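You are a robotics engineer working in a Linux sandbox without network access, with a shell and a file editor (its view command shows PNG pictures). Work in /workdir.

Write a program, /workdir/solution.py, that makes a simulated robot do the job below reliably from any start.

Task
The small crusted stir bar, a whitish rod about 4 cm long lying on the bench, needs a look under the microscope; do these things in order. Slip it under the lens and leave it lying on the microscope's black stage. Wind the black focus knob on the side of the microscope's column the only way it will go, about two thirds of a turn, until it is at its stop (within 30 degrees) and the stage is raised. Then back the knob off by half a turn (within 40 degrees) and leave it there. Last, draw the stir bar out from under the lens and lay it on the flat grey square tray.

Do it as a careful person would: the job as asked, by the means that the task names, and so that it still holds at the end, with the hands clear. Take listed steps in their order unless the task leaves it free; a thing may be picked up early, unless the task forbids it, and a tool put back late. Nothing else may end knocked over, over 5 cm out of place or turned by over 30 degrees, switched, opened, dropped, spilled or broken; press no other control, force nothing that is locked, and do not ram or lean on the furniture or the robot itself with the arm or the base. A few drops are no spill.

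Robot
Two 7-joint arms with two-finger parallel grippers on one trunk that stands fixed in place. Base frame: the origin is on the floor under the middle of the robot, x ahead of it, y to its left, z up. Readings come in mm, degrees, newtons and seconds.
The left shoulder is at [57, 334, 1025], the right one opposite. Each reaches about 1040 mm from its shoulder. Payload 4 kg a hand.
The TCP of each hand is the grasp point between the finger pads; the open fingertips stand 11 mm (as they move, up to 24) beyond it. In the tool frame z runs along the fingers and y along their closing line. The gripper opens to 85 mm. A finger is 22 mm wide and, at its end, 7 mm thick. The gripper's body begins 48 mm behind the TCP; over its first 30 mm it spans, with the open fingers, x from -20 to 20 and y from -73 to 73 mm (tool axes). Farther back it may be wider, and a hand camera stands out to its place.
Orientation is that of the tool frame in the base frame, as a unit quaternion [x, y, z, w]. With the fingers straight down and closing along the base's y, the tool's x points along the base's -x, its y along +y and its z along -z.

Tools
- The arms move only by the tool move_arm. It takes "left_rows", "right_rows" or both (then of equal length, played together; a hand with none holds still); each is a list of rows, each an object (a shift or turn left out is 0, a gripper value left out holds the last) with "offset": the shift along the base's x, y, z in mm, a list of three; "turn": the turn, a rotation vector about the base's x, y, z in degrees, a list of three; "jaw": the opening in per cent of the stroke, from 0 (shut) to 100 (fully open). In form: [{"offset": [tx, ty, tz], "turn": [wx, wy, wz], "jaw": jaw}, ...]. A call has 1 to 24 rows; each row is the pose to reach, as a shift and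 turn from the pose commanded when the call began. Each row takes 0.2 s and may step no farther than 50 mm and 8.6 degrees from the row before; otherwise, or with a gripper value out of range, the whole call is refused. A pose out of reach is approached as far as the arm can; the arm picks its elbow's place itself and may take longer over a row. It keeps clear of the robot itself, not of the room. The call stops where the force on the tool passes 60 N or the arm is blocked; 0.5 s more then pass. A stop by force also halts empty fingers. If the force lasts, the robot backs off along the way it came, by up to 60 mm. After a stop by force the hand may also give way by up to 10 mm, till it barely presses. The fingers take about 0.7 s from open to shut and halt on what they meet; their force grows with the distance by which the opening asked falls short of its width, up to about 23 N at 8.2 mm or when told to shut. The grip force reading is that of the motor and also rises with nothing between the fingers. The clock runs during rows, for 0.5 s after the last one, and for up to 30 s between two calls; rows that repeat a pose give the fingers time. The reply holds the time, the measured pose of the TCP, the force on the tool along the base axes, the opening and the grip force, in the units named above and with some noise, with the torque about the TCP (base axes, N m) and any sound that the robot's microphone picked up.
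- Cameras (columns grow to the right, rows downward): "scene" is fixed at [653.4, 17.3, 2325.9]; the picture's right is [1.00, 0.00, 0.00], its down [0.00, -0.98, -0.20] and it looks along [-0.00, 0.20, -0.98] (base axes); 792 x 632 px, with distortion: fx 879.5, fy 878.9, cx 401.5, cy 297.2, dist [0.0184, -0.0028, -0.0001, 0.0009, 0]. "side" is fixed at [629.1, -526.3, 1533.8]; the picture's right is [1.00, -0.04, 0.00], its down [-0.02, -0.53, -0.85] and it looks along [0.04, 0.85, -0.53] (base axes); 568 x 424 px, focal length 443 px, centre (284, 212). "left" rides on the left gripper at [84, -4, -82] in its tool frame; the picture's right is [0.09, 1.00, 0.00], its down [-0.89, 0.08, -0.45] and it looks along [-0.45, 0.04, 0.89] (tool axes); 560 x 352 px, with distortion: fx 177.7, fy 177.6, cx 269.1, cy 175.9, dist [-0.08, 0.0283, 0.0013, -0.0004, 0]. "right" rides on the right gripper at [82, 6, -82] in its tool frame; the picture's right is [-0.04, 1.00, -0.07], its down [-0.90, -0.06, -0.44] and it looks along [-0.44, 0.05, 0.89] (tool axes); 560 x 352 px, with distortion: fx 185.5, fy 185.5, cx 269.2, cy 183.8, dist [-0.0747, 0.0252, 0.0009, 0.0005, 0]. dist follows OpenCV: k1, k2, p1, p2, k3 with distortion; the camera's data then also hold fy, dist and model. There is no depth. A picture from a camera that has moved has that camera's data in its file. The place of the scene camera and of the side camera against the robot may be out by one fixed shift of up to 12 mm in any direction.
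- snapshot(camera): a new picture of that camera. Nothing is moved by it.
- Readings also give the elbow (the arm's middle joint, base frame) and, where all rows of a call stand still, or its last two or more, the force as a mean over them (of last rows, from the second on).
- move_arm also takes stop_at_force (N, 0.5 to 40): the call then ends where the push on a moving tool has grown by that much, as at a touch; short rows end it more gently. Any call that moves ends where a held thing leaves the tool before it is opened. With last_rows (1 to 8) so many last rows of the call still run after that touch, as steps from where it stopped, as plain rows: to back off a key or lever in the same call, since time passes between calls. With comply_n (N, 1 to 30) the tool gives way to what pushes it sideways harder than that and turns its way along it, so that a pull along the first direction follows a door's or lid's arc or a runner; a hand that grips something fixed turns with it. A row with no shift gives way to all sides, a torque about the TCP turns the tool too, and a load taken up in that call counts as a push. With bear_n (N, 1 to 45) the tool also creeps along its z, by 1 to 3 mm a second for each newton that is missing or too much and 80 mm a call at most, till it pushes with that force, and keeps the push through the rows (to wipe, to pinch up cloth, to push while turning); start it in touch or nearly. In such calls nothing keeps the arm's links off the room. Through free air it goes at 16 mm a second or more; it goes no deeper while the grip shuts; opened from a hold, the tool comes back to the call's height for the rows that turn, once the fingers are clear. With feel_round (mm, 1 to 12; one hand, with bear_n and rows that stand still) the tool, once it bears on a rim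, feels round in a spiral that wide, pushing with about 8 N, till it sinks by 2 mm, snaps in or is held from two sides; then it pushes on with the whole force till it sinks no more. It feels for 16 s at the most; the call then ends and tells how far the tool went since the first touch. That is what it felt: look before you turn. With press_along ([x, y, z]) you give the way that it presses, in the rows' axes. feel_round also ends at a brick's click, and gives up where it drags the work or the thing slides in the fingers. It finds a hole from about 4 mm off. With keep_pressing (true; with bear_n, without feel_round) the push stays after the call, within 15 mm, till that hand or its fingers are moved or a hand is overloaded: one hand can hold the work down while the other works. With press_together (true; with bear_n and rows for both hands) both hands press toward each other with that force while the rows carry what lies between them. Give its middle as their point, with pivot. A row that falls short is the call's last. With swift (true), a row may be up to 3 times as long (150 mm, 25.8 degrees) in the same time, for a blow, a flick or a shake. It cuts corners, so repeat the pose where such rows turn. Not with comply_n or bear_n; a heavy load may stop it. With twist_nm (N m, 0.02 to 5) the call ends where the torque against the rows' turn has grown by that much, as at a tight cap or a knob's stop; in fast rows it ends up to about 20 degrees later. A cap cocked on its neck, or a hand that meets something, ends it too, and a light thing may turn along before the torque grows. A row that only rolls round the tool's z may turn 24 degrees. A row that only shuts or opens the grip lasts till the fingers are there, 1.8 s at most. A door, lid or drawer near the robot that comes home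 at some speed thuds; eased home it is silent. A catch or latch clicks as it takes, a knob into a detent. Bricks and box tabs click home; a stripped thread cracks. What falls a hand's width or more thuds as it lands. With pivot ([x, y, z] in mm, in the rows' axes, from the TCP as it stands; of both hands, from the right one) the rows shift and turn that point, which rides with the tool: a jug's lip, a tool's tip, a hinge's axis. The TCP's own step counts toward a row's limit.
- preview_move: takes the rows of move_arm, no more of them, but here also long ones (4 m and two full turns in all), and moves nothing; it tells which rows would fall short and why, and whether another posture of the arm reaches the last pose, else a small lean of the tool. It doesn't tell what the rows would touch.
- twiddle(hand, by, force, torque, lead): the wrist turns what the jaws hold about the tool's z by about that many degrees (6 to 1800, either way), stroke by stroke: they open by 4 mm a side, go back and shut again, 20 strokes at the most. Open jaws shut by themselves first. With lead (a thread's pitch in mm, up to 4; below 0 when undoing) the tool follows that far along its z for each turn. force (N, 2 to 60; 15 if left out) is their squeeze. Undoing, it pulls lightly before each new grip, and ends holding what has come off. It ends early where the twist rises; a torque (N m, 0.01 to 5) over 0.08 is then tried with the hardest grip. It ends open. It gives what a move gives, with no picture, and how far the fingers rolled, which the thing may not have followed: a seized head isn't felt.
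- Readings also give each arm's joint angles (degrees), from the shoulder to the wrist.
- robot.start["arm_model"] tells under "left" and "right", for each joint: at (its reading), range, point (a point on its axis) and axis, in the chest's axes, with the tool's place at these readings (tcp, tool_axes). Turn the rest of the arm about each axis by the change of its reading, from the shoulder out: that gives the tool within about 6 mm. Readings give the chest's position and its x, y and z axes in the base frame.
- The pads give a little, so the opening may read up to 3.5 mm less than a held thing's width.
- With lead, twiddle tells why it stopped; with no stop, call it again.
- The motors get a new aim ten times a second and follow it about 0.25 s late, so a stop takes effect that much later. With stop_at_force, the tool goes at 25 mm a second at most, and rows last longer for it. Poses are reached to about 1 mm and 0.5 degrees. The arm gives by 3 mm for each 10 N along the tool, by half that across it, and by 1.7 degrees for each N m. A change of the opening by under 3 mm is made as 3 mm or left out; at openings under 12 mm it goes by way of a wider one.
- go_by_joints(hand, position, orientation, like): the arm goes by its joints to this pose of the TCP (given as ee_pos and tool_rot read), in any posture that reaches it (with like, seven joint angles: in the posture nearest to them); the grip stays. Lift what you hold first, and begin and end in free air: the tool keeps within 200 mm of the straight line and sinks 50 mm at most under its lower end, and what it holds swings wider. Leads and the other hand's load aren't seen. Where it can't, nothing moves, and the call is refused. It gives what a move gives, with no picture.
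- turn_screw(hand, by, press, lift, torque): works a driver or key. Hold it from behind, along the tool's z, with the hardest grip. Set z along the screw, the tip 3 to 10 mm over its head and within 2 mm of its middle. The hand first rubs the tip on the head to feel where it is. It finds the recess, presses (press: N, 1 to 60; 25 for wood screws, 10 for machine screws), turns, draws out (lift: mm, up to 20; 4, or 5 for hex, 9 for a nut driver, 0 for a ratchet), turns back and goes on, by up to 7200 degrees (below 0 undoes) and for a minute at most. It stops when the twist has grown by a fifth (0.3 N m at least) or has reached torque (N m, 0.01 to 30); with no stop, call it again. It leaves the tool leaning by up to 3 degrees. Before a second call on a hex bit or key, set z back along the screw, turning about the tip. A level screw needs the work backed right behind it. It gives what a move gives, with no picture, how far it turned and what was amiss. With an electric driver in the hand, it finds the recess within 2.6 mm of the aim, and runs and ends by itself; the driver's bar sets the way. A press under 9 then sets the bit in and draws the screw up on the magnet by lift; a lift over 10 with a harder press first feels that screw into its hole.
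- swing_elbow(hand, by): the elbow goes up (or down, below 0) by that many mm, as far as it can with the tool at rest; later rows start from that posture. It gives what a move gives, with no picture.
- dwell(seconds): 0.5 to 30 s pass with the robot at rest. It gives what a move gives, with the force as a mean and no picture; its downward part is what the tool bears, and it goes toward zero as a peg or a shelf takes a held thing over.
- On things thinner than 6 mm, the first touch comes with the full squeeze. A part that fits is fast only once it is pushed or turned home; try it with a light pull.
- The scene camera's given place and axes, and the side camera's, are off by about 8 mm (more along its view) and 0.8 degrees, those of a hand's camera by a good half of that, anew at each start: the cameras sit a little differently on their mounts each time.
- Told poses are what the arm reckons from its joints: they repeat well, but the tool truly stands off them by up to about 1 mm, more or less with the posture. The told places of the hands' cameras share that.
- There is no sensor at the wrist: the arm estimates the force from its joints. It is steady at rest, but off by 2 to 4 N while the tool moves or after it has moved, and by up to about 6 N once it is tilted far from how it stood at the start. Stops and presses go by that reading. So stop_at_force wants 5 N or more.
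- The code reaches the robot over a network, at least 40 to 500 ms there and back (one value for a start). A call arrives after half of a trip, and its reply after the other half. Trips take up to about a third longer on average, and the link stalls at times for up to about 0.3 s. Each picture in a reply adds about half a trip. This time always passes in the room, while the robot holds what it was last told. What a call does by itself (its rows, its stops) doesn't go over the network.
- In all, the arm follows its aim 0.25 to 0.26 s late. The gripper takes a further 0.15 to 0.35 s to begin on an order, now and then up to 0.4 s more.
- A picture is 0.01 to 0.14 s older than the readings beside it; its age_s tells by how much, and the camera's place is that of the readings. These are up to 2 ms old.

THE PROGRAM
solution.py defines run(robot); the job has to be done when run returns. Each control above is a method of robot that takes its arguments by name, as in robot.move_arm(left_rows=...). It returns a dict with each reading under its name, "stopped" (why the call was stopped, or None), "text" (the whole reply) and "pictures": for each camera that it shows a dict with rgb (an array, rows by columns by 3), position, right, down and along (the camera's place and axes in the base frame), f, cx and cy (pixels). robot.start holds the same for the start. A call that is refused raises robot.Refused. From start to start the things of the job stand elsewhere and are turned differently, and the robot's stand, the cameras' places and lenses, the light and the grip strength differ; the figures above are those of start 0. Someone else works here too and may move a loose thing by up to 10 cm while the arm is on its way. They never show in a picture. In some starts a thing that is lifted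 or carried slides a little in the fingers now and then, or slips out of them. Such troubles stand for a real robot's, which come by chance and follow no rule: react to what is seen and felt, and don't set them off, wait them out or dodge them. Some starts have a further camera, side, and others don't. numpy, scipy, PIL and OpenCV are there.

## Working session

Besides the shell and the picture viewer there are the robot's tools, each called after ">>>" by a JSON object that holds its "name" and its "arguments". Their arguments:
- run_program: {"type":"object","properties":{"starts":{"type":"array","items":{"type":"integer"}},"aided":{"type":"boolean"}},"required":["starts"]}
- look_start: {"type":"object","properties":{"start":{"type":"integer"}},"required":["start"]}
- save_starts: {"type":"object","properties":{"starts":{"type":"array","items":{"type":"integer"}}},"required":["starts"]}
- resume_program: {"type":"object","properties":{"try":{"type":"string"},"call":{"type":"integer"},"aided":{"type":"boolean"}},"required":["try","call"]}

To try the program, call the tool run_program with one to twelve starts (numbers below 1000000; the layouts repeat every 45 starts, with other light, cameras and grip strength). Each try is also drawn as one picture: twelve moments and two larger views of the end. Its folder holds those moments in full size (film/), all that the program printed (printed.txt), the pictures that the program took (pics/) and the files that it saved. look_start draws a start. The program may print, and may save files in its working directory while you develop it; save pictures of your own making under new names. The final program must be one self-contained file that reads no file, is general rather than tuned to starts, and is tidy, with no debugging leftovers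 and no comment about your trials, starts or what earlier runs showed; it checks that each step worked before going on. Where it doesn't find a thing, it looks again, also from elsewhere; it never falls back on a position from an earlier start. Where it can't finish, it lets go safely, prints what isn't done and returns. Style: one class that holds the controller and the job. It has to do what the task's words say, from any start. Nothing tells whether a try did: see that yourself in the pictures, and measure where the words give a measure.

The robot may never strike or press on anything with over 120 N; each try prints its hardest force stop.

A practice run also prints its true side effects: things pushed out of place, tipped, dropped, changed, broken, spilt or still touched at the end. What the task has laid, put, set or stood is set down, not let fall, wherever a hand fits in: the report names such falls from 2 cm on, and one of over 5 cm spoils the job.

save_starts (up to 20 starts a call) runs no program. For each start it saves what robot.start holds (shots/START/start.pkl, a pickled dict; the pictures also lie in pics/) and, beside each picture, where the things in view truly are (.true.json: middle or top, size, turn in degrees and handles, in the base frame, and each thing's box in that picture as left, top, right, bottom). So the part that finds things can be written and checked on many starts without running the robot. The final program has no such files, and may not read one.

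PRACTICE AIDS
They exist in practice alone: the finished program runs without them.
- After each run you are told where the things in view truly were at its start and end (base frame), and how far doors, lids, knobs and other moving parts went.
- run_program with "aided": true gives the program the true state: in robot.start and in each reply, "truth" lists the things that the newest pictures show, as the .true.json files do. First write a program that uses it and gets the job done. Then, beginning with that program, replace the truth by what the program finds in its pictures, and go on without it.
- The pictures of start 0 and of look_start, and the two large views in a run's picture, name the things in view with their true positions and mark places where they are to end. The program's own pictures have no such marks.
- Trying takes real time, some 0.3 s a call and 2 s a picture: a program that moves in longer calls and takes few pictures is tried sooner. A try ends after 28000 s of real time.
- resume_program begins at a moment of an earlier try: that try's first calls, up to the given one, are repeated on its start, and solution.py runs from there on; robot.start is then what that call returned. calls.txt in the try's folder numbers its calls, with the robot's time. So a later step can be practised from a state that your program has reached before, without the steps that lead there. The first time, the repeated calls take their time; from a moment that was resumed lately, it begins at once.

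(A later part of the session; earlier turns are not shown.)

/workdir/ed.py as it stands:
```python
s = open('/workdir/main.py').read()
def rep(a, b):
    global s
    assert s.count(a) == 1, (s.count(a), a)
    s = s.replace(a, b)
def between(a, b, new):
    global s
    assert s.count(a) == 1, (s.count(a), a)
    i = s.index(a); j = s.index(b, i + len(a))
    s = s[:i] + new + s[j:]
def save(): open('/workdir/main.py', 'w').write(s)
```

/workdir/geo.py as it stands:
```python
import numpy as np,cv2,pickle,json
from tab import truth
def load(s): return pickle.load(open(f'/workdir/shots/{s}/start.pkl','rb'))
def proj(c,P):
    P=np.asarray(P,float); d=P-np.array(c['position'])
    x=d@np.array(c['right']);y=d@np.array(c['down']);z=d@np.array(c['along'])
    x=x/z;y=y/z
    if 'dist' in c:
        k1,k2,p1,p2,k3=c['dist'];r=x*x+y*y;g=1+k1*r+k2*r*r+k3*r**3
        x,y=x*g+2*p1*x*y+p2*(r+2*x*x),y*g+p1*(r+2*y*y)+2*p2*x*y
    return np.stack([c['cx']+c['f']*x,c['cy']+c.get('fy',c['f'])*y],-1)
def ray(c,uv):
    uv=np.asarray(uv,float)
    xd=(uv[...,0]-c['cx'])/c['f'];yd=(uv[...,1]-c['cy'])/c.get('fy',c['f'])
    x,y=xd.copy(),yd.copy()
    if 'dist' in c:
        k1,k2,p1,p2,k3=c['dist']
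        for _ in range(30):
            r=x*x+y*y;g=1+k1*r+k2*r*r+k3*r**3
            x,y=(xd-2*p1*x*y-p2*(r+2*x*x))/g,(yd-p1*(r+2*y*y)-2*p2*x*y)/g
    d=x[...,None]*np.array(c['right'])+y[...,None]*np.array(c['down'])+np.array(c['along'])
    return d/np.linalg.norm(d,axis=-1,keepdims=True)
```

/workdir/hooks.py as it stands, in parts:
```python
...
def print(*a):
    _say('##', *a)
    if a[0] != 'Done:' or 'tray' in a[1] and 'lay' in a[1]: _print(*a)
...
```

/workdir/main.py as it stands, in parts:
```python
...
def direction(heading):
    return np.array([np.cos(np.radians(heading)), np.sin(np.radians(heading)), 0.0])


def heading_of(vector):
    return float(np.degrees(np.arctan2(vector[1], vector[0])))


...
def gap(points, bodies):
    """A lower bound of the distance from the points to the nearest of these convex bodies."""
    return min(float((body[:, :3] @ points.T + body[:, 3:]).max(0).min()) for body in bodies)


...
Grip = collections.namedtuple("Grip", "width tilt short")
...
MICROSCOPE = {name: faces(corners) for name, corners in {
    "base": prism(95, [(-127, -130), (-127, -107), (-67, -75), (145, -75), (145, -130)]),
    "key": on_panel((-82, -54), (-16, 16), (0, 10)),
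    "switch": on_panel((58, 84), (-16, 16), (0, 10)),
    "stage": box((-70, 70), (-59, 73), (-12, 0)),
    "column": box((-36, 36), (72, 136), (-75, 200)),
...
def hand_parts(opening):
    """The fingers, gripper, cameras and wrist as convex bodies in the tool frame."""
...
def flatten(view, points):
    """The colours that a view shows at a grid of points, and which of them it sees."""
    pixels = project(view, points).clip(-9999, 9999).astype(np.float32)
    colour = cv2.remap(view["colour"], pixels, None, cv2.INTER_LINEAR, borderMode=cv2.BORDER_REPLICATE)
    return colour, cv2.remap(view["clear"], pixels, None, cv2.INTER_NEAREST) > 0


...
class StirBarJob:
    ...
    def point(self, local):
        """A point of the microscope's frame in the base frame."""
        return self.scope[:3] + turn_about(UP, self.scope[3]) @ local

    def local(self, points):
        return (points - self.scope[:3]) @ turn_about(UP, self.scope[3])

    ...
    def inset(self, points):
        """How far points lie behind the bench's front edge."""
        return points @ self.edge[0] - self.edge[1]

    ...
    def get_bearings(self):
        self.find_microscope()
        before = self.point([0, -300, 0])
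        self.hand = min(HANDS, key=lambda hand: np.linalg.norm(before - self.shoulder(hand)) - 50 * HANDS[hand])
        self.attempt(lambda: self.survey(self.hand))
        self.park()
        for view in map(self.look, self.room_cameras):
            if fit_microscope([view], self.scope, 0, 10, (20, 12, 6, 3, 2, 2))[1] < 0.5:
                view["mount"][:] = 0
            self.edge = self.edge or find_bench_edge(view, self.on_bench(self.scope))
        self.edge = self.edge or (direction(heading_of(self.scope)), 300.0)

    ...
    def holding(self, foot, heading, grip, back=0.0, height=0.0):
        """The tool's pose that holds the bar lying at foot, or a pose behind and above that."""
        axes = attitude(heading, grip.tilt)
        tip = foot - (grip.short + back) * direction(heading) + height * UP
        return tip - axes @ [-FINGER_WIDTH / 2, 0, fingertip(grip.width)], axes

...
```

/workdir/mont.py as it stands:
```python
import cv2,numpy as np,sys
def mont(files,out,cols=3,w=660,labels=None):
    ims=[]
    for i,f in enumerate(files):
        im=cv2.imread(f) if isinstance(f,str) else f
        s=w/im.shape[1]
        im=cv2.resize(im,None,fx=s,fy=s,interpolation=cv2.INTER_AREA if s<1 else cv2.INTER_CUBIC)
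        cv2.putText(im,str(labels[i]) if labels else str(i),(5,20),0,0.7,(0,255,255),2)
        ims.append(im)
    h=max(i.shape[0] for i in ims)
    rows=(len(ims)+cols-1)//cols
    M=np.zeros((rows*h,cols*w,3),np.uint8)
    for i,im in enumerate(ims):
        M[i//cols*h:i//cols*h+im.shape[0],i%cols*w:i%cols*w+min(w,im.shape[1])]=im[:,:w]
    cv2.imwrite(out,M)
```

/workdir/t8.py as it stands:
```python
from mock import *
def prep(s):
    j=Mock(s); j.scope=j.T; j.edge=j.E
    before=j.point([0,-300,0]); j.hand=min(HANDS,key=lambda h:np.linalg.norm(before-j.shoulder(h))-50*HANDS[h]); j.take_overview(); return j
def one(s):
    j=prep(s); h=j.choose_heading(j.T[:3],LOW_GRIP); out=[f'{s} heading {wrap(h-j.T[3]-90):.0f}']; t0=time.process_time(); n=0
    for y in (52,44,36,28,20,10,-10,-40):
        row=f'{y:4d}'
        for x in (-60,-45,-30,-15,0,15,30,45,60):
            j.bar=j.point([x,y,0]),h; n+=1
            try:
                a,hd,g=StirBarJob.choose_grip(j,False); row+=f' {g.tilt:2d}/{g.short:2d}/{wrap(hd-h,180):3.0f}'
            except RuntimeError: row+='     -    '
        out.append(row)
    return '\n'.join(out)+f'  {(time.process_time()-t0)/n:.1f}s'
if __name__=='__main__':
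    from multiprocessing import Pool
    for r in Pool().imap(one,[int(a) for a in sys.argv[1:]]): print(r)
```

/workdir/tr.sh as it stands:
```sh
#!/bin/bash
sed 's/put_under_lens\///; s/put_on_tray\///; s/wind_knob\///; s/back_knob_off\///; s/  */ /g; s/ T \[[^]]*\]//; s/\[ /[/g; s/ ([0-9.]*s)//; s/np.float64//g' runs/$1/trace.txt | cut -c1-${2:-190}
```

```bash
cd /workdir && export OMP_NUM_THREADS=1 OPENBLAS_NUM_THREADS=1; cat > t9.py <<'E'
from t8 import *
j=prep(0); h=j.T[3]+90
for x,y,g,sk in [(0,0,Grip(8,15,4),0),(0,36,Grip(8,15,4),0),(-45,52,Grip(8,15,4),-24),(-60,36,Grip(8,15,4),0),(-60,52,Grip(8,15,4),0),(0,0,Grip(38,15,-2),0),(-40,40,Grip(38,15,-2),0),(0,0,Grip(8,21,4),0)]:
    tcp,ax=j.holding(j.point([x,y,0]),h+sk,g); out=[]
    for k,p in enumerate(hand_parts(g.width+16)):
        if 5<=k<10: continue
        n=30; H=p[ConvexHull(p).simplices]; w=np.random.dirichlet([.3,.3,.3],400); P=np.vstack([p]+[w@t for t in H])
        L=j.local(P@ax.T+tcp); out.append(round(gap(L,[MICROSCOPE['stage']]),1))
    print(x,y,g,out)
E
python3 t9.py; timeout 550 python3 mock.py
```

```text
0 0 Grip(width=8, tilt=15, short=4) [0.1, 3.2, 6.8, 1.7, 9.6, 27.2, 50.8, 66.1, 81.1, 95.0]
0 36 Grip(width=8, tilt=15, short=4) [0.1, 3.2, 6.8, 1.7, 9.6, 7.9, 14.8, 66.1, 79.1, 66.6]
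-45 52 Grip(width=8, tilt=15, short=4) [0.1, 3.2, 6.8, 1.7, 9.6, 6.2, 2.1, 66.1, 79.1, 43.7]
-60 36 Grip(width=8, tilt=15, short=4) [0.1, 3.2, 6.8, 1.7, 9.6, 8.0, 14.8, 66.1, 79.1, 66.6]
-60 52 Grip(width=8, tilt=15, short=4) [0.1, 3.2, 6.8, 1.7, 9.6, 3.1, 0.9, 66.1, 79.1, 54.0]
0 0 Grip(width=38, tilt=15, short=-2) [0.7, 3.8, 7.3, 2.3, 10.2, 21.3, 43.4, 65.7, 78.7, 89.0]
-40 40 Grip(width=38, tilt=15, short=-2) [0.7, 3.8, 7.3, 2.3, 10.2, 4.1, 4.4, 65.7, 78.7, 57.5]
0 0 Grip(width=8, tilt=21, short=4) [0.1, 3.3, 10.6, 6.0, 14.5, 27.2, 49.3, 75.0, 92.9, 91.4]
0 l n54 f1 [155.  79. 107.] S28(1) lay[0, 0](2) det23 knob 40 [-16, 12] q[-140.   25.   54.] S28(2) lay[94, -299](0) 5s
1 l n62 f0 [106.  89. 118.] S89(0) lay[-100, -230](1) S28(0) det2 lay[0, 0](2) knob 16 [-16, 28] q[-100.   59.   15.] S28(2) lay[86, -319](0) 6s
2 l n60 f0 [119.  87. 115.] S28(1) det5 lay[0, 0](2) knob 16 [-16, 28] q[-101.   55.   15.] S28(2) lay[122, -237](0) 5s
3 l n59 f0 [124.  77. 120.] S28(0) lay[0, 0](2) det2 knob 16 [-16, 28] q[-108.   51.   23.] det2 S28(2) lay[167, -282](0) 5s
4 l n52 f1 [155.  77. 111.] S28(0) lay[0, 0](2) det14 knob 40 [-12, 12] q[-137.   23.   49.] S28(2) lay[95, -287](0) 5s
5 l n60 f0 [122.  78. 118.] S28(0) lay[0, 0](2) det46 knob 16 [-16, 28] q[-116.   53.   35.] S28(2) lay[126, -240](0) 7s
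6 r n51 f1 [116.  89. 108.] S28(1) lay[0, 0](2) knob 16 [-16, 28] q[-112.   72.   49.] S28(2) lay[179, -257](0) 5s
7 r n63 f1 [124.  93. 113.] E28(0) det4 lay[0, 0](2) knob 16 [-16, 28] q[-121.   72.   59.] S15(1) det51 lay[94, -224](0) 9s
8 l n65 f0 [111.  91. 111.] S89(3) lay[-60, -190](1) S28(2) det2 lay[0, 0](2) det24 knob 16 [-16, 24] q[-103.   49.   17.] S28(2) lay[120, -224](0) 7s
9 l n61 f2 [142.  89. 105.] S89(0) lay[-60, -230](1) S28(0) det2 lay[0, 0](2) det4 knob 34 [-16, 16] q[-126.   30.   40.] S28(2) lay[158, -333](0) 6s
10 l n61 f0 [110.  86. 114.] S89(0) lay[-60, -270](0) S28(0) det2 lay[0, 0](2) det2 knob 16 [-16, 28] q[-102.   49.   14.] det2 S28(2) lay[117, -203](0) 6s
11 l n59 f1 [139.  85. 105.] S89(0) lay[-60, -230](0) S28(0) det4 lay[0, 0](2) det4 knob 31 [-16, 20] q[-123.   31.   35.] S28(2) lay[150, -330](0) 6s
12 l n54 f2 [143.  77. 140.] S28(0) det2 lay[0, 0](2) det4 knob 25 [-16, 20] q[-114.   36.   27.] S28(2) lay[155, -324](0) 5s
13 r n57 f1 [118.  92. 109.] S28(0) det4 lay[0, 0](3) knob 16 [-16, 28] q[-115.   74.   57.] S28(3) lay[101, -223](0) 6s
14 l n53 f1 [143.  77. 140.] S28(1) lay[0, 0](2) det4 knob 31 [-16, 16] q[-120.   30.   34.] S28(2) lay[81, -300](0) 5s
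15 l n64 f0 [119.  85. 114.] S89(0) lay[-60, -270](0) S28(0) det2 lay[0, 0](2) knob 16 [-16, 28] q[-112.   47.   26.] S28(2) lay[123, -237](0) 6s
16 l n67 f0 [119.  89. 111.] S89(1) lay[-100, -230](0) S28(0) det2 lay[0, 0](2) det5 knob 16 [-16, 28] q[-112.   50.   28.] det4 S28(2) lay[131, -239](0) 7s
17 l n61 f2 [130.  86. 127.] S89(0) lay[-60, -310](0) S28(0) det2 lay[0, 0](2) knob 25 [-16, 20] q[-110.   42.   25.] S28(2) lay[100, -204](0) 6s
18 l n66 f0 [114.  79. 108.] S75(0) lay[-100, -230](0) S28(0) det2 lay[0, 0](2) knob 16 [-16, 28] q[-107.   52.   22.] S28(2) lay[160, -321](0) 6s
19 l n62 f0 [115.  80. 112.] S28(1) det2 det4 lay[0, 0](2) det24 det8 knob 16 [-16, 28] q[-108.   52.   24.] det8 S28(2) lay[57, -317](0) 6s
20 l n64 f0 [114.  88. 111.] S89(0) lay[-100, -230](0) S28(0) det2 lay[0, 0](2) knob 16 [-16, 28] q[-107.   49.   20.] S28(2) lay[55, -310](0) 6s
21 l n57 f1 [133.  80. 103.] S28(0) lay[0, 0](2) det4 knob 31 [-16, 20] q[-118.   34.   32.] S28(2) lay[151, -309](0) 5s
22 l n63 f0 [109.  86. 117.] S89(0) lay[-100, -270](0) S28(0) det2 lay[0, 0](2) knob 16 [-16, 28] q[-102.   59.   19.] S28(2) lay[141, -316](0) 6s
23 l n63 f0 [118.  84. 110.] S89(0) lay[-60, -270](0) S28(0) det12 lay[0, 0](2) knob 16 [-16, 28] q[-111.   51.   27.] S28(2) lay[157, -312](0) 6s
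24 l n64 f1 [119.  82. 115.] S28(1) det4 lay[0, 0](2) knob 16 [-16, 28] q[-112.   47.   26.] S28(2) lay[151, -318](0) 5s
25 l n67 f0 [114.  89. 112.] S89(15) lay[-60, -190](0) S28(0) det12 lay[0, 0](2) knob 19 [-16, 24] q[-106.   48.   20.] S28(2) lay[55, -324](0) 6s
26 l n61 f0 [144.  92. 141.] S75(1) lay[-60, -230](0) S28(0) det2 lay[0, 0](2) knob 16 [-16, 24] q[-101.   52.   15.] S28(2) lay[167, -260](0) 6s
27 l n63 f0 [108.  89. 114.] det14 S89(0) lay[-100, -270](1) S28(0) det2 lay[0, 0](2) det14 knob 19 [-16, 24] q[-101.   54.   15.] det14 S28(2) lay[115, -256](0) det14 7s
28 l n72 f1 [118.  79. 111.] det25 det8 S28(0) lay[0, 0](2) det8 det24 det20 det6 det4 knob 16 [-16, 28] q[-111.   50.   26.] det4 det5 det8 S28(2) lay[156, -332](0) det24 8s
29 l n64 f0 [118.  86. 113.] S89(3) lay[-100, -230](0) S28(0) det2 lay[0, 0](2) det24 knob 16 [-16, 28] q[-111.   48.   25.] S28(2) lay[148, -303](0) 7s
30 l n64 f0 [111.  77. 110.] E28(3) lay[0, 0](2) det14 det8 knob 16 [-16, 28] q[-104.   50.   17.] det8 det2 E21(0) lay[54, -316](0) 6s
31 l n62 f0 [110.  77. 111.] S28(0) lay[0, 0](2) knob 19 [-16, 24] q[-102.   49.   15.] S28(2) lay[161, -354](0) 5s
32 l n63 f0 [122.  79. 108.] S28(0) lay[0, 0](2) det46 knob 16 [-16, 28] q[-116.   53.   34.] S28(2) lay[77, -302](0) 7s
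33 r n55 f0 [124.  90. 107.] S89(0) lay[-60, -230](1) S28(0) det2 lay[0, 0](2) knob 16 [-16, 28] q[-122.   71.   58.] S28(2) lay[90, -293](0) 6s
34 l n60 f0 [112.  77. 113.] S28(0) lay[0, 0](2) knob 16 [-16, 28] q[-106.   57.   23.] S28(2) lay[165, -266](0) 5s
35 l n61 f1 [120.  85. 118.] S28(1) det2 lay[0, 0](2) det24 knob 16 [-16, 28] q[-105.   54.   21.] S28(2) lay[80, -306](0) 6s
36 l n63 f0 [110.  88. 113.] det2 S89(0) lay[-100, -230](0) S28(0) det12 lay[0, 0](2) knob 16 [-16, 28] q[-102.   50.   15.] S28(2) lay[97, -214](0) det2 7s
37 l n65 f1 [117.  82. 112.] S28(1) det5 lay[0, 0](2) knob 19 [-16, 24] q[-104.   46.   18.] S28(2) lay[148, -322](0) 6s
38 l n66 f0 [117.  86. 109.] S89(0) lay[-100, -270](0) S28(0) det2 lay[0, 0](2) det24 knob 16 [-16, 28] q[-110.   51.   27.] S28(2) lay[96, -297](0) 7s
39 l n60 f0 [116.  79. 114.] S28(0) lay[0, 0](2) det14 knob 19 [-16, 24] q[-105.   45.   19.] S28(2) lay[104, -199](0) 6s
40 l n26 f0 [26. 77. 91.] S89(0) lay[66, -381](0) S89(0) lay[66, -381](0) S89(0) lay[66, -381](0) S89(0) lay[66, -381](0) S89(0) lay[66, -381](0) S89(0) lay[66, -381](0) S89(0) lay[66, -381](0) S89(0) lay[66, -381](0) S89(0) lay[66, -381](0) S89(0) lay[66, -38
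41 l n53 f1 [151.  77.  92.] S28(0) lay[0, 0](2) det4 knob 37 [-12, 16] q[-130.   23.   41.] S28(2) lay[54, -310](0) 5s
42 l n60 f2 [136.  77. 107.] S28(1) lay[0, 0](2) det4 knob 28 [-16, 20] q[-120.   33.   33.] S28(2) lay[158, -332](0) 5s
43 l n60 f0 [115.  77. 112.] S28(0) lay[0, 0](2) det14 knob 19 [-16, 24] q[-107.   47.   22.] det2 S28(2) lay[112, -196](0) 6s
44 l n61 f2 [132.  84. 110.] S89(0) lay[100, -350](0) S28(0) det2 lay[0, 0](2) knob 37 [-16, 16] q[-119.   36.   34.] S28(2) lay[104, -227](0) 6s
```

```bash
cd /workdir && export OMP_NUM_THREADS=1 OPENBLAS_NUM_THREADS=1; cat t7.py; cat > t10.py <<'E'
from t8 import *
from mont import mont
ims=[];S=[int(a) for a in sys.argv[1:]]
for s in S:
    j=prep(s)
    col,seen=flatten(j.overview,j.cells); im=(255*(col[...,::-1].clip(0,255)/255)**.7).astype(np.uint8).copy()
    def cont(m,c):
        k,_=cv2.findContours(m.astype(np.uint8),cv2.RETR_LIST,cv2.CHAIN_APPROX_NONE);cv2.drawContours(im,k,-1,c,1)
    cont(j.heights>0,(0,255,255));cont(j.heights>100,(0,0,255));cont(j.leeway<0,(255,0,255));cont(j.inset(j.cells)>0,(0,255,0))
    ims.append(im[::-1].copy())
mont(ims,'my/v.png',3,600,[str(s) for s in S])
E
python3 t10.py 40 44 28 5 27 7
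```

```text
from mock import *
from mont import mont
ims=[];ss=[int(a) for a in sys.argv[1:]]
for s in ss:
    j=Mock(s); j.scope=j.T; v=j.views['scene']
    P=j.point([0,-250,-130])+grid(800,4)@turn_about(UP,j.T[3]+22).T
    col,seen=flatten(v,P);t,_=find_clutter(v,P);im=(col[:,:,::-1]*(.4+.8*seen[:,:,None])).clip(0,255).astype(np.uint8);im[t]=im[t]*.5+[0,110,0]
    ims.append(im[::-1][70:265].copy())
mont(ims,'my/v.png',4,480,ss)Traceback (most recent call last):
  File "/workdir/t10.py", line 5, in <module>
    j=prep(s)
  File "/workdir/t8.py", line 4, in prep
    before=j.point([0,-300,0]); j.hand=min(HANDS,key=lambda h:np.linalg.norm(before-j.shoulder(h))-50*HANDS[h]); j.take_overview(); return j
                                                                                                                 ~~~~~~~~~~~~~~~^^
  File "/workdir/main.py", line 841, in take_overview
    doubtful = (taken | ~seen) & (self.inset(self.cells) > 0)
                                  ~~~~~~~~~~^^^^^^^^^^^^
  File "/workdir/main.py", line 722, in inset
    return points @ self.edge[0] - self.edge[1]
                    ~~~~~~~~~^^^
TypeError: 'NoneType' object is not subscriptable
```

View /workdir/my/v.png

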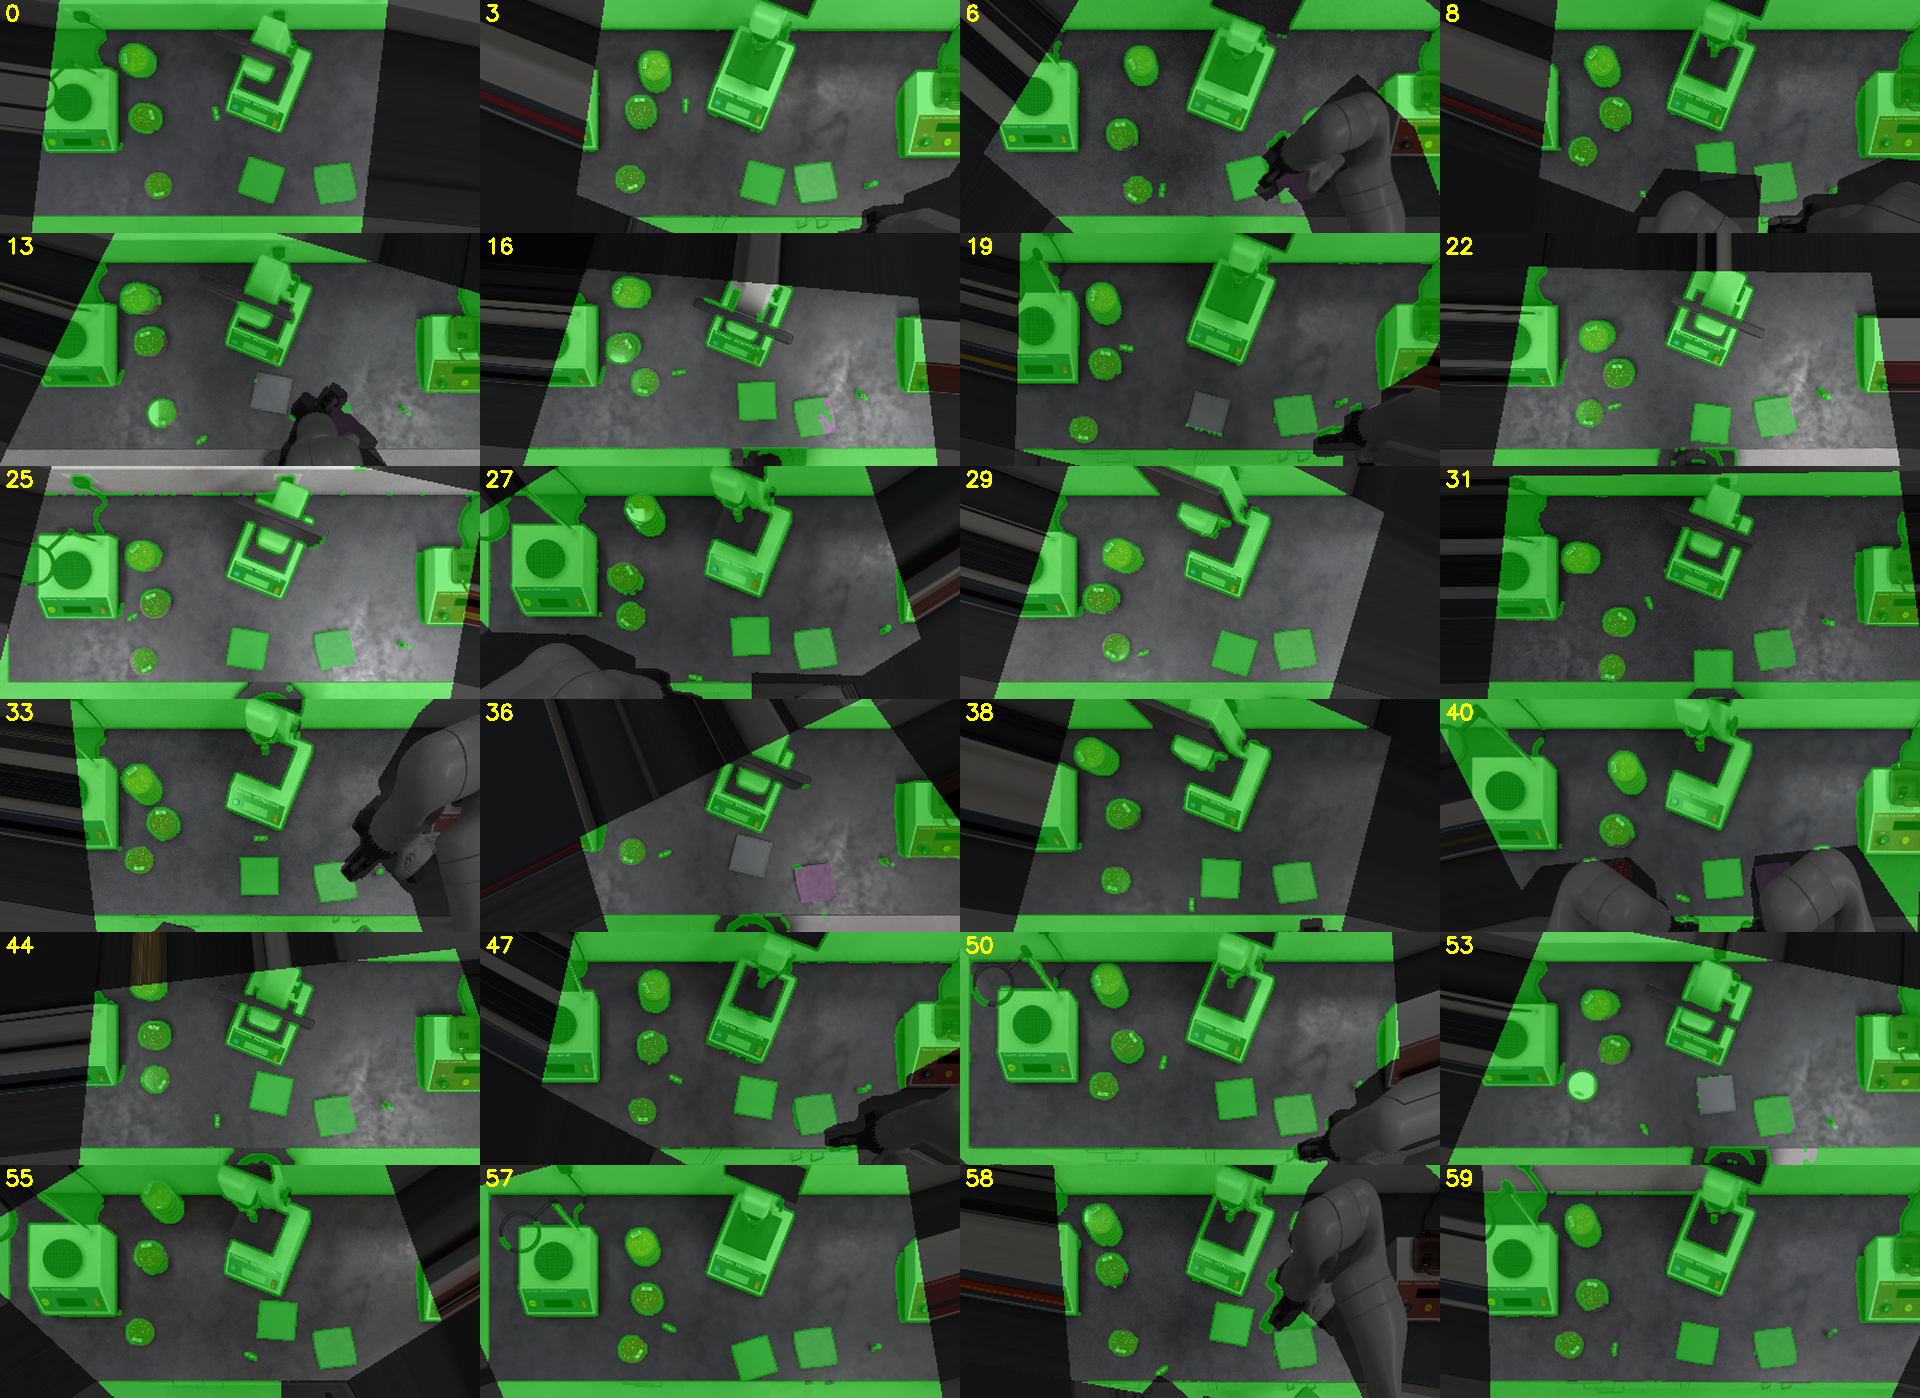

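```bash
cd /workdir && export OMP_NUM_THREADS=1 OPENBLAS_NUM_THREADS=1; python3 - <<'E'
from ed import *
rep("(direction(heading_of(self.scope)), 300.0)", "(direction(heading_of(self.scope)), np.linalg.norm(self.scope[:2]) - 450)")
save()
E
python3 mock.py 40; cat main.py hooks.py > solution.py; cp main.py v3.py
```

```text
40 l n78 f2 [119.  97. 113.] det25 S89(0) lay[-20, -230](2) S28(0) det2 lay[0, 0](2) det8 det3 det25 det30 det46 knob 16 [-16, 28] q[-114.   56.   34.] det3 det8 S28(2) lay[165, -270](3) det34 det24 13s
```

>>> {"name": "run_program", "arguments": {"starts": [90,97,109,115,123], "aided": true}}

```text
start 90: the program ran to its end; ended at 456 s after 277 calls; force stops 0; side effects: none; picture: runs/011_start90/film.png
truly, at the start (base frame, mm): crusted stir bar middle [805.0, 340.0, 854.0], turned -162.0 degrees; microscope stage top [913.0, 178.0, 979.0], turned -105.0 degrees; microscope focus knob middle [999.0, 100.0, 999.0], turned to -0.0 degrees (shut 0.0, open 240.0); slide tray top [600.0, 165.0, 853.0], turned -12.0 degrees; purple lens cloth middle [618.0, -81.0, 853.0], its own corners [[576.0, -158.0, 855.0], [689.0, -122.0, 853.0], [659.0, -7.0, 854.0], [546.0, -43.0, 852.0]], 100% lying open; electroporation cuvette middle [646.0, -208.0, 874.0], turned -107.0 degrees; slide tray middle [600.0, 165.0, 852.0], turned -12.0 degrees; agar plate middle [543.0, 503.0, 857.0], turned -75.0 degrees
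truly, at the end (base frame, mm): crusted stir bar middle [787.0, 439.0, 854.0], turned -146.0 degrees; microscope stage top [913.0, 178.0, 980.0], turned -105.0 degrees; microscope focus knob middle [999.0, 100.0, 999.0], turned to 56.0 degrees (shut 0.0, open 240.0); slide tray top [600.0, 165.0, 853.0], turned -12.0 degrees
truly, parts that move: microscope focus knob turns from 0 (shut) to 240 (open) degrees: -0 at the start, -0 to 239.1 on the way, 56 at the end; colony counter power switch turns from -10 (shut) to 10 (open) degrees: -10 at the start, -10 to -10 on the way, -10 at the end; microscope capture key slides from 0 (shut) to 2 (open) mm: -0 at the start, -0 to -0 on the way, -0 at the end; microscope power switch turns from -10 (shut) to 10 (open) degrees: -10 at the start, -10 to -10 on the way, -10 at the end; microscope stage carriage slides from 0 (shut) to 4 (open) mm: -0 at the start, -0 to 4 on the way, 0.9 at the end; electroporator voltage dial turns from 0 (shut) to 240 (open) degrees: 0 at the start, 0 to 0 on the way, 0 at the end; electroporator lid turns from 0 (shut) to 92 (open) degrees: -0 at the start, -0 to -0 on the way, -0 at the end
Trying again: the tray isn't where it was.
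Trying again: there is no way to lay the stir bar there.
Trying again: there is no way to lay the stir bar there.
Trying again: there is no way to lay the stir bar there.
Trying again: there is no way to lay the stir bar there.
Trying again: there is no way to lay the stir bar there.
Trying again: there is no way to lay the stir bar there.
Trying again: there is no way to lay the stir bar there.
Trying again: there is no way to lay the stir bar there.
Trying again: there is no way to lay the stir bar there.
Trying again: there is no way to lay the stir bar there.
Trying again: there is no way to lay the stir bar there.
Giving up: too many setbacks. Not done: lay the stir bar on the tray.

start 97: the program ran to its end; ended at 611 s after 276 calls; force stops 0; side effects: none; picture: runs/011_start97/film.png
truly, at the start (base frame, mm): crusted stir bar middle [854.0, -256.0, 856.0], turned 55.0 degrees; microscope stage top [732.0, -502.0, 982.0], turned -155.0 degrees; microscope focus knob middle [727.0, -617.0, 1002.0], turned to -0.0 degrees (shut 0.0, open 240.0); slide tray top [552.0, -339.0, 856.0], turned -52.0 degrees; purple lens cloth middle [343.0, -443.0, 855.0], its own corners [[258.0, -460.0, 858.0], [358.0, -524.0, 855.0], [426.0, -427.0, 857.0], [326.0, -364.0, 855.0]], 100% lying open; microscope power switch middle [622.0, -435.0, 889.0], turned to -10.0 degrees (shut -10.0, open 10.0); electroporation cuvette middle [278.0, -569.0, 877.0], turned -150.0 degrees; slide tray middle [552.0, -339.0, 855.0], turned -52.0 degrees; microscope stage carriage middle [738.0, -514.0, 972.0], slid to -0.0 (shut 0.0, open 4.0); microscope middle [736.0, -511.0, 1082.0], turned -155.0 degrees; microscope capture key middle [750.0, -378.0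, 888.0], slid to -0.0 (shut 0.0, open 2.0)
truly, at the end (base frame, mm): crusted stir bar middle [553.0, -343.0, 860.0], turned -47.0 degrees; microscope stage top [732.0, -502.0, 983.0], turned -155.0 degrees; microscope focus knob middle [727.0, -617.0, 1002.0], turned to 51.8 degrees (shut 0.0, open 240.0); slide tray top [552.0, -339.0, 856.0], turned -52.0 degrees; electroporator voltage dial middle [197.0, -765.0, 912.0], turned to 0.0 degrees (shut 0.0, open 240.0); electroporation cuvette middle [278.0, -569.0, 877.0], turned -150.0 degrees; electroporator pulse key middle [150.0, -823.0, 898.0], slid to -0.0 (shut 0.0, open 2.0); electroporator lid middle [265.0, -911.0, 957.0], turned to -0.0 degrees (shut 0.0, open 92.0); electroporator power switch middle [108.0, -866.0, 899.0], turned to -10.0 degrees (shut -10.0, open 10.0); electroporator middle [224.0, -872.0, 890.0], turned -133.0 degrees; purple lens cloth middle [343.0, -443.0, 855.0], its own corners [[258.0, -460.0, 858.0], [358.0, -524.0, 855.0], [426.0, -427.0, 857.0], [326.0, -364.0, 855.0]], 100% lying open
truly, parts that move: microscope focus knob turns from 0 (shut) to 240 (open) degrees: -0 at the start, -0 to 239.5 on the way, 51.8 at the end; microscope power switch turns from -10 (shut) to 10 (open) degrees: -10 at the start, -10 to -10 on the way, -10 at the end; microscope stage carriage slides from 0 (shut) to 4 (open) mm: -0 at the start, -0 to 4 on the way, 0.9 at the end; microscope capture key slides from 0 (shut) to 2 (open) mm: -0 at the start, -0 to -0 on the way, -0 at the end; electroporator lid turns from 0 (shut) to 92 (open) degrees: -0 at the start, -0 to -0 on the way, -0 at the end; electroporator voltage dial turns from 0 (shut) to 240 (open) degrees: 0 at the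 start, 0 to 0 on the way, 0 at the end; colony counter power switch turns from -10 (shut) to 10 (open) degrees: -10 at the start, -10 to -10 on the way, -10 at the end; colony counter magnifier turns from 0 (shut) to 100 (open) degrees: 0 at the start, 0 to 0 on the way, 0 at the end
Trying again: the fingers missed the stir bar.
Done: lay the stir bar on the tray

start 109: the program ran to its end; ended at 497 s after 259 calls; force stops 0; side effects: none; picture: runs/011_start109/film.png
truly, at the start (base frame, mm): crusted stir bar middle [814.0, 366.0, 846.0], turned -105.0 degrees; microscope stage top [893.0, 22.0, 972.0], turned -115.0 degrees; microscope focus knob middle [964.0, -69.0, 992.0], turned to -0.0 degrees (shut 0.0, open 240.0); slide tray top [582.0, 104.0, 846.0], turned -18.0 degrees; purple lens cloth middle [559.0, -185.0, 845.0], its own corners [[505.0, -253.0, 848.0], [622.0, -237.0, 845.0], [612.0, -119.0, 847.0], [494.0, -136.0, 845.0]], 100% lying open; agar plate middle [548.0, 519.0, 850.0], turned -97.0 degrees
truly, at the end (base frame, mm): crusted stir bar middle [583.0, 102.0, 850.0], turned 121.0 degrees; microscope stage top [893.0, 22.0, 973.0], turned -115.0 degrees; microscope focus knob middle [964.0, -69.0, 992.0], turned to 52.0 degrees (shut 0.0, open 240.0); slide tray top [582.0, 104.0, 846.0], turned -18.0 degrees
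truly, parts that move: microscope focus knob turns from 0 (shut) to 240 (open) degrees: -0 at the start, -0 to 240 on the way, 52 at the end; electroporator voltage dial turns from 0 (shut) to 240 (open) degrees: 0 at the start, 0 to 0 on the way, 0 at the end; electroporator pulse key slides from 0 (shut) to 2 (open) mm: -0 at the start, -0 to -0 on the way, -0 at the end; electroporator power switch turns from -10 (shut) to 10 (open) degrees: -10 at the start, -10 to -10 on the way, -10 at the end; microscope capture key slides from 0 (shut) to 2 (open) mm: -0 at the start, -0 to -0 on the way, -0 at the end; microscope power switch turns from -10 (shut) to 10 (open) degrees: -10 at the start, -10 to -10 on the way, -10 at the end; colony counter power switch turns from -10 (shut) to 10 (open) degrees: -10 at the start, -10 to -10 on the way, -10 at the end; microscope stage carriage slides from 0 (shut) to 4 (open) mm: -0 at the start, -0 to 4 on the way, 0.9 at the end
Trying again: the fingers missed the stir bar.
Done: lay the stir bar on the tray

start 115: the program ran to its end; ended at 515 s after 280 calls; force stops 0; side effects: none; picture: runs/011_start115/film.png
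truly, at the start (base frame, mm): crusted stir bar middle [587.0, 580.0, 851.0], turned 128.0 degrees; microscope stage top [851.0, 158.0, 977.0], turned -105.0 degrees; microscope focus knob middle [937.0, 80.0, 997.0], turned to -0.0 degrees (shut 0.0, open 240.0); slide tray top [524.0, 189.0, 851.0], turned -3.0 degrees; purple lens cloth middle [556.0, -102.0, 850.0], its own corners [[515.0, -178.0, 853.0], [627.0, -142.0, 850.0], [597.0, -28.0, 852.0], [484.0, -64.0, 850.0]], 100% lying open; slide tray middle [524.0, 189.0, 850.0], turned -3.0 degrees; agar plate middle [445.0, 527.0, 855.0], turned -56.0 degrees
truly, at the end (base frame, mm): crusted stir bar middle [518.0, 184.0, 855.0], turned -147.0 degrees; microscope stage top [851.0, 158.0, 978.0], turned -105.0 degrees; microscope focus knob middle [937.0, 80.0, 997.0], turned to 63.5 degrees (shut 0.0, open 240.0); slide tray top [524.0, 189.0, 851.0], turned -3.0 degrees; agar plate middle [445.0, 527.0, 855.0], turned -56.0 degrees
truly, parts that move: microscope focus knob turns from 0 (shut) to 240 (open) degrees: -0 at the start, -0 to 240 on the way, 63.5 at the end; colony counter power switch turns from -10 (shut) to 10 (open) degrees: -10 at the start, -10 to -10 on the way, -10 at the end; electroporator voltage dial turns from 0 (shut) to 240 (open) degrees: 0 at the start, 0 to 0 on the way, 0 at the end; electroporator pulse key slides from 0 (shut) to 2 (open) mm: -0 at the start, -0 to -0 on the way, -0 at the end; microscope capture key slides from 0 (shut) to 2 (open) mm: -0 at the start, -0 to -0 on the way, -0 at the end; microscope power switch turns from -10 (shut) to 10 (open) degrees: -10 at the start, -10 to -10 on the way, -10 at the end; microscope stage carriage slides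 from 0 (shut) to 4 (open) mm: -0 at the start, -0 to 4 on the way, 1.1 at the end; colony counter magnifier turns from 0 (shut) to 100 (open) degrees: 0 at the start, 0 to 0 on the way, 0 at the end
Trying again: the stir bar isn't where it was.
Done: lay the stir bar on the tray

start 123: the program ran to its end; ended at 487 s after 241 calls; force stops 0; side effects: none; picture: runs/011_start123/film.png
truly, at the start (base frame, mm): crusted stir bar middle [629.0, -375.0, 852.0], turned 49.0 degrees; microscope stage top [741.0, -516.0, 978.0], turned -156.0 degrees; microscope focus knob middle [736.0, -631.0, 998.0], turned to -0.0 degrees (shut 0.0, open 240.0); slide tray top [540.0, -285.0, 852.0], turned -43.0 degrees; purple lens cloth middle [353.0, -455.0, 851.0], its own corners [[267.0, -472.0, 854.0], [367.0, -536.0, 851.0], [436.0, -440.0, 853.0], [336.0, -376.0, 851.0]], 100% lying open; electroporation cuvette middle [276.0, -572.0, 873.0], turned -137.0 degrees; microscope power switch middle [632.0, -449.0, 885.0], turned to -10.0 degrees (shut -10.0, open 10.0); slide tray middle [540.0, -285.0, 851.0], turned -43.0 degrees; microscope stage carriage middle [747.0, -528.0, 968.0], slid to -0.0 (shut 0.0, open 4.0); electroporator voltage dial middle [205.0, -776.0, 908.0], turned to 0.0 degrees (shut 0.0, open 240.0); microscope middle [745.0, -525.0, 1078.0], turned -156.0 degrees
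truly, at the end (base frame, mm): crusted stir bar middle [537.0, -284.0, 856.0], turned -40.0 degrees; microscope stage top [741.0, -516.0, 979.0], turned -156.0 degrees; microscope focus knob middle [736.0, -631.0, 998.0], turned to 61.1 degrees (shut 0.0, open 240.0); slide tray top [540.0, -285.0, 852.0], turned -43.0 degrees; electroporator voltage dial middle [205.0, -776.0, 908.0], turned to 0.0 degrees (shut 0.0, open 240.0); electroporation cuvette middle [276.0, -572.0, 873.0], turned -137.0 degrees; electroporator pulse key middle [158.0, -835.0, 894.0], slid to -0.0 (shut 0.0, open 2.0); electroporator lid middle [273.0, -923.0, 953.0], turned to -0.0 degrees (shut 0.0, open 92.0); electroporator power switch middle [116.0, -877.0, 895.0], turned to -10.0 degrees (shut -10.0, open 10.0); electroporator middle [232.0, -884.0, 886.0], turned -134.0 degrees; purple lens cloth middle [353.0, -455.0, 851.0], its own corners [[267.0, -472.0, 854.0], [367.0, -536.0, 851.0], [436.0, -440.0, 853.0], [336.0, -376.0, 851.0]], 100% lying open
truly, parts that move: microscope focus knob turns from 0 (shut) to 240 (open) degrees: -0 at the start, -0 to 61.1 on the way, 61.1 at the end; microscope power switch turns from -10 (shut) to 10 (open) degrees: -10 at the start, -10 to -10 on the way, -10 at the end; microscope stage carriage slides from 0 (shut) to 4 (open) mm: -0 at the start, -0 to 1 on the way, 1 at the end; electroporator voltage dial turns from 0 (shut) to 240 (open) degrees: 0 at the start, 0 to 0 on the way, 0 at the end; electroporator pulse key slides from 0 (shut) to 2 (open) mm: -0 at the start, -0 to -0 on the way, -0 at the end; electroporator lid turns from 0 (shut) to 92 (open) degrees: -0 at the start, -0 to -0 on the way, -0 at the end; electroporator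 power switch turns from -10 (shut) to 10 (open) degrees: -10 at the start, -10 to -10 on the way, -10 at the end; colony counter magnifier turns from 0 (shut) to 100 (open) degrees: 0 at the start, 0 to 0 on the way, 0 at the end
Done: lay the stir bar on the tray
```

```bash
cd /workdir && ./tr.sh 011_start123 | grep -E "read_pointer|stroke asked|plan_str" | tr '\n' ';' | cut -c1-2500; echo; echo; ./tr.sh 011_start90 230 | grep -E "find_trays|##|choose_grip|look .* (scene|side)" | head -40
```

```text
 plan_strokes (16, [-16, 28]); read_pointer (328.0, -0.0); read_pointer (16.0, -0.0); stroke asked 234 wound 48 stalls 0; read_pointer (16.0, -0.0); read_pointer (58.0, -0.0); stroke asked 186 wound 90 stalls 0; read_pointer (60.0, -0.0); read_pointer (102.0, -0.0); stroke asked 144 wound 134 stalls 0; read_pointer (104.0, -0.0); read_pointer (154.0, -0.0); stroke asked 100 wound 186 stalls 0; read_pointer (154.0, -0.0); read_pointer (198.0, -0.0); stroke asked 48 wound 230 stalls 0; read_pointer (198.0, -0.0); read_pointer (212.0, -0.0); stroke asked 14 wound 244 stalls 0; read_pointer (212.0, -0.0); read_pointer (210.0, -0.0); stroke asked 14 wound 242 stalls 1; read_pointer (210.0, -0.0); read_pointer (166.0, -0.0); stroke asked -180 wound 198 stalls 0; read_pointer (164.0, -0.0); read_pointer (120.0, -0.0); stroke asked -136 wound 152 stalls 0; read_pointer (118.0, -0.0); read_pointer (76.0, -0.0); stroke asked -90 wound 108 stalls 0; read_pointer (72.0, -0.0); read_pointer (28.0, -0.0); stroke asked -46 wound 60 stalls 0;


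 look 0 scene get_bearings/find_microscope/vantages
 look 5 scene get_bearings
 look 6 side get_bearings
## Done: find the microscope
 look 7 scene find_bar/likely_places/take_overview
 find_trays [(1.0, [597.0, 164.0, 853.0], 80), (1.0, [1059.0, 170.0, 853.0], 65), (0.87, [1056.0, 152.0, 853.0], 75)]
 look 8 scene find_bar/likely_places
 look 9 side find_bar/likely_places
 look 12 scene find_bar/inspect
 choose_grip [array([805.3, 339. , 849.5]), 25.523068500666085, Grip(width=8.0, tilt=28, short=4)]
## Done: lay the stir bar under the lens
## Done: wind the focus knob to its stop
## Done: back the knob off by half a turn
 look 55 scene take_overview
 find_trays [(1.0, [597.0, 162.0, 853.0], 80), (1.0, [1059.0, 168.0, 853.0], 65), (0.83, [1056.0, 150.0, 853.0], 75)]
 choose_grip [array([913.9, 177. , 980. ]), 344.2098449446391, Grip(width=8.0, tilt=28, short=4)]
 look 58 scene put_on_tray
 find_trays [(1.0, [1059.0, 168.0, 853.0], 65), (0.83, [1056.0, 150.0, 853.0], 75)]
## Trying again: the tray isn't where it was.
## Trying again: there is no way to lay the stir bar there.
## Trying again: there is no way to lay the stir bar there.
## Trying again: there is no way to lay the stir bar there.
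## Trying again: there is no way to lay the stir bar there.
## Trying again: there is no way to lay the stir bar there.
## Trying again: there is no way to lay the stir bar there.
## Trying again: there is no way to lay the stir bar there.
## Trying again: there is no way to lay the stir bar there.
## Trying again: there is no way to lay the stir bar there.
## Trying again: there is no way to lay the stir bar there.
## Trying again: there is no way to lay the stir bar there.
## Giving up: too many setbacks. Not done: lay the stir bar on the tray.
```

```bash
cd /workdir && ./tr.sh 011_start97 | grep -E "read_pointer" | tr '\n' ';' | sed 's/read_pointer//g' | cut -c1-700; echo; ./tr.sh 011_start90 | grep -E "read_pointer" | tr '\n' ';' | sed 's/read_pointer//g' | cut -c1-700; echo; ls runs/011_start123 runs/011_start123/film; ls runs/011_start123/pics | wc -l; ls runs/011_start123/pics | sed -n 60,70p
```

```text
  (328.0, -0.0);  (16.0, 44.0);  (16.0, 44.0);  (62.0, 88.2);  (64.0, 88.2);  (106.0, 131.9);  (106.0, 131.9);  (148.0, 175.8);  (148.0, 175.8);  (188.0, 219.5);  (188.0, 219.5);  (202.0, 233.7);  (202.0, 233.7);  (206.0, 239.4);  (206.0, 239.4);  (166.0, 195.4);  (166.0, 195.4);  (124.0, 151.6);  (124.0, 151.6);  (82.0, 107.9);  (82.0, 107.9);  (38.0, 63.9);  (36.0, 63.9);  (24.0, 51.9);

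  (330.0, -0.0);  (0.0, 29.1);  (2.0, 29.1);  (30.0, 57.3);  (30.0, 57.3);  (58.0, 85.5);  (58.0, 85.5);  (86.0, 113.2);  (86.0, 113.2);  (114.0, 140.7);  (112.0, 140.7);  (140.0, 170.1);  (140.0, 170.1);  (170.0, 198.8);  (168.0, 198.8);  (198.0, 228.6);  (196.0, 228.6);  (206.0, 238.3);  (206.0, 238.3);  (208.0, 238.9);  (206.0, 238.9);  (180.0, 211.0);  (180.0, 211.0);  (154.0, 184.1);  (154.0, 184.1);  (128.0, 156.7);  (128.0, 156.7);  (100.0, 129.0);  (102.0, 129.0);  (74.0, 101.8);  (74.0, 101.8);  (46.0, 74.1);  (46.0, 74.1);  (28.0, 56.0);

runs/011_start123:
calls.txt
film
film.png
log.pkl
pics
printed.txt
solution.py
trace.txt

runs/011_start123/film:
00_0s.png
01_27s.png
02_62s.png
03_80s.png
04_94s.png
05_119s.png
06_175s.png
07_218s.png
08_273s.png
09_340s.png
10_450s.png
11_487s.png
110
152_right.png
158_right.json
158_right.png
161_right.json
161_right.png
167_right.json
167_right.png
170_right.json
170_right.png
176_right.json
176_right.png
```

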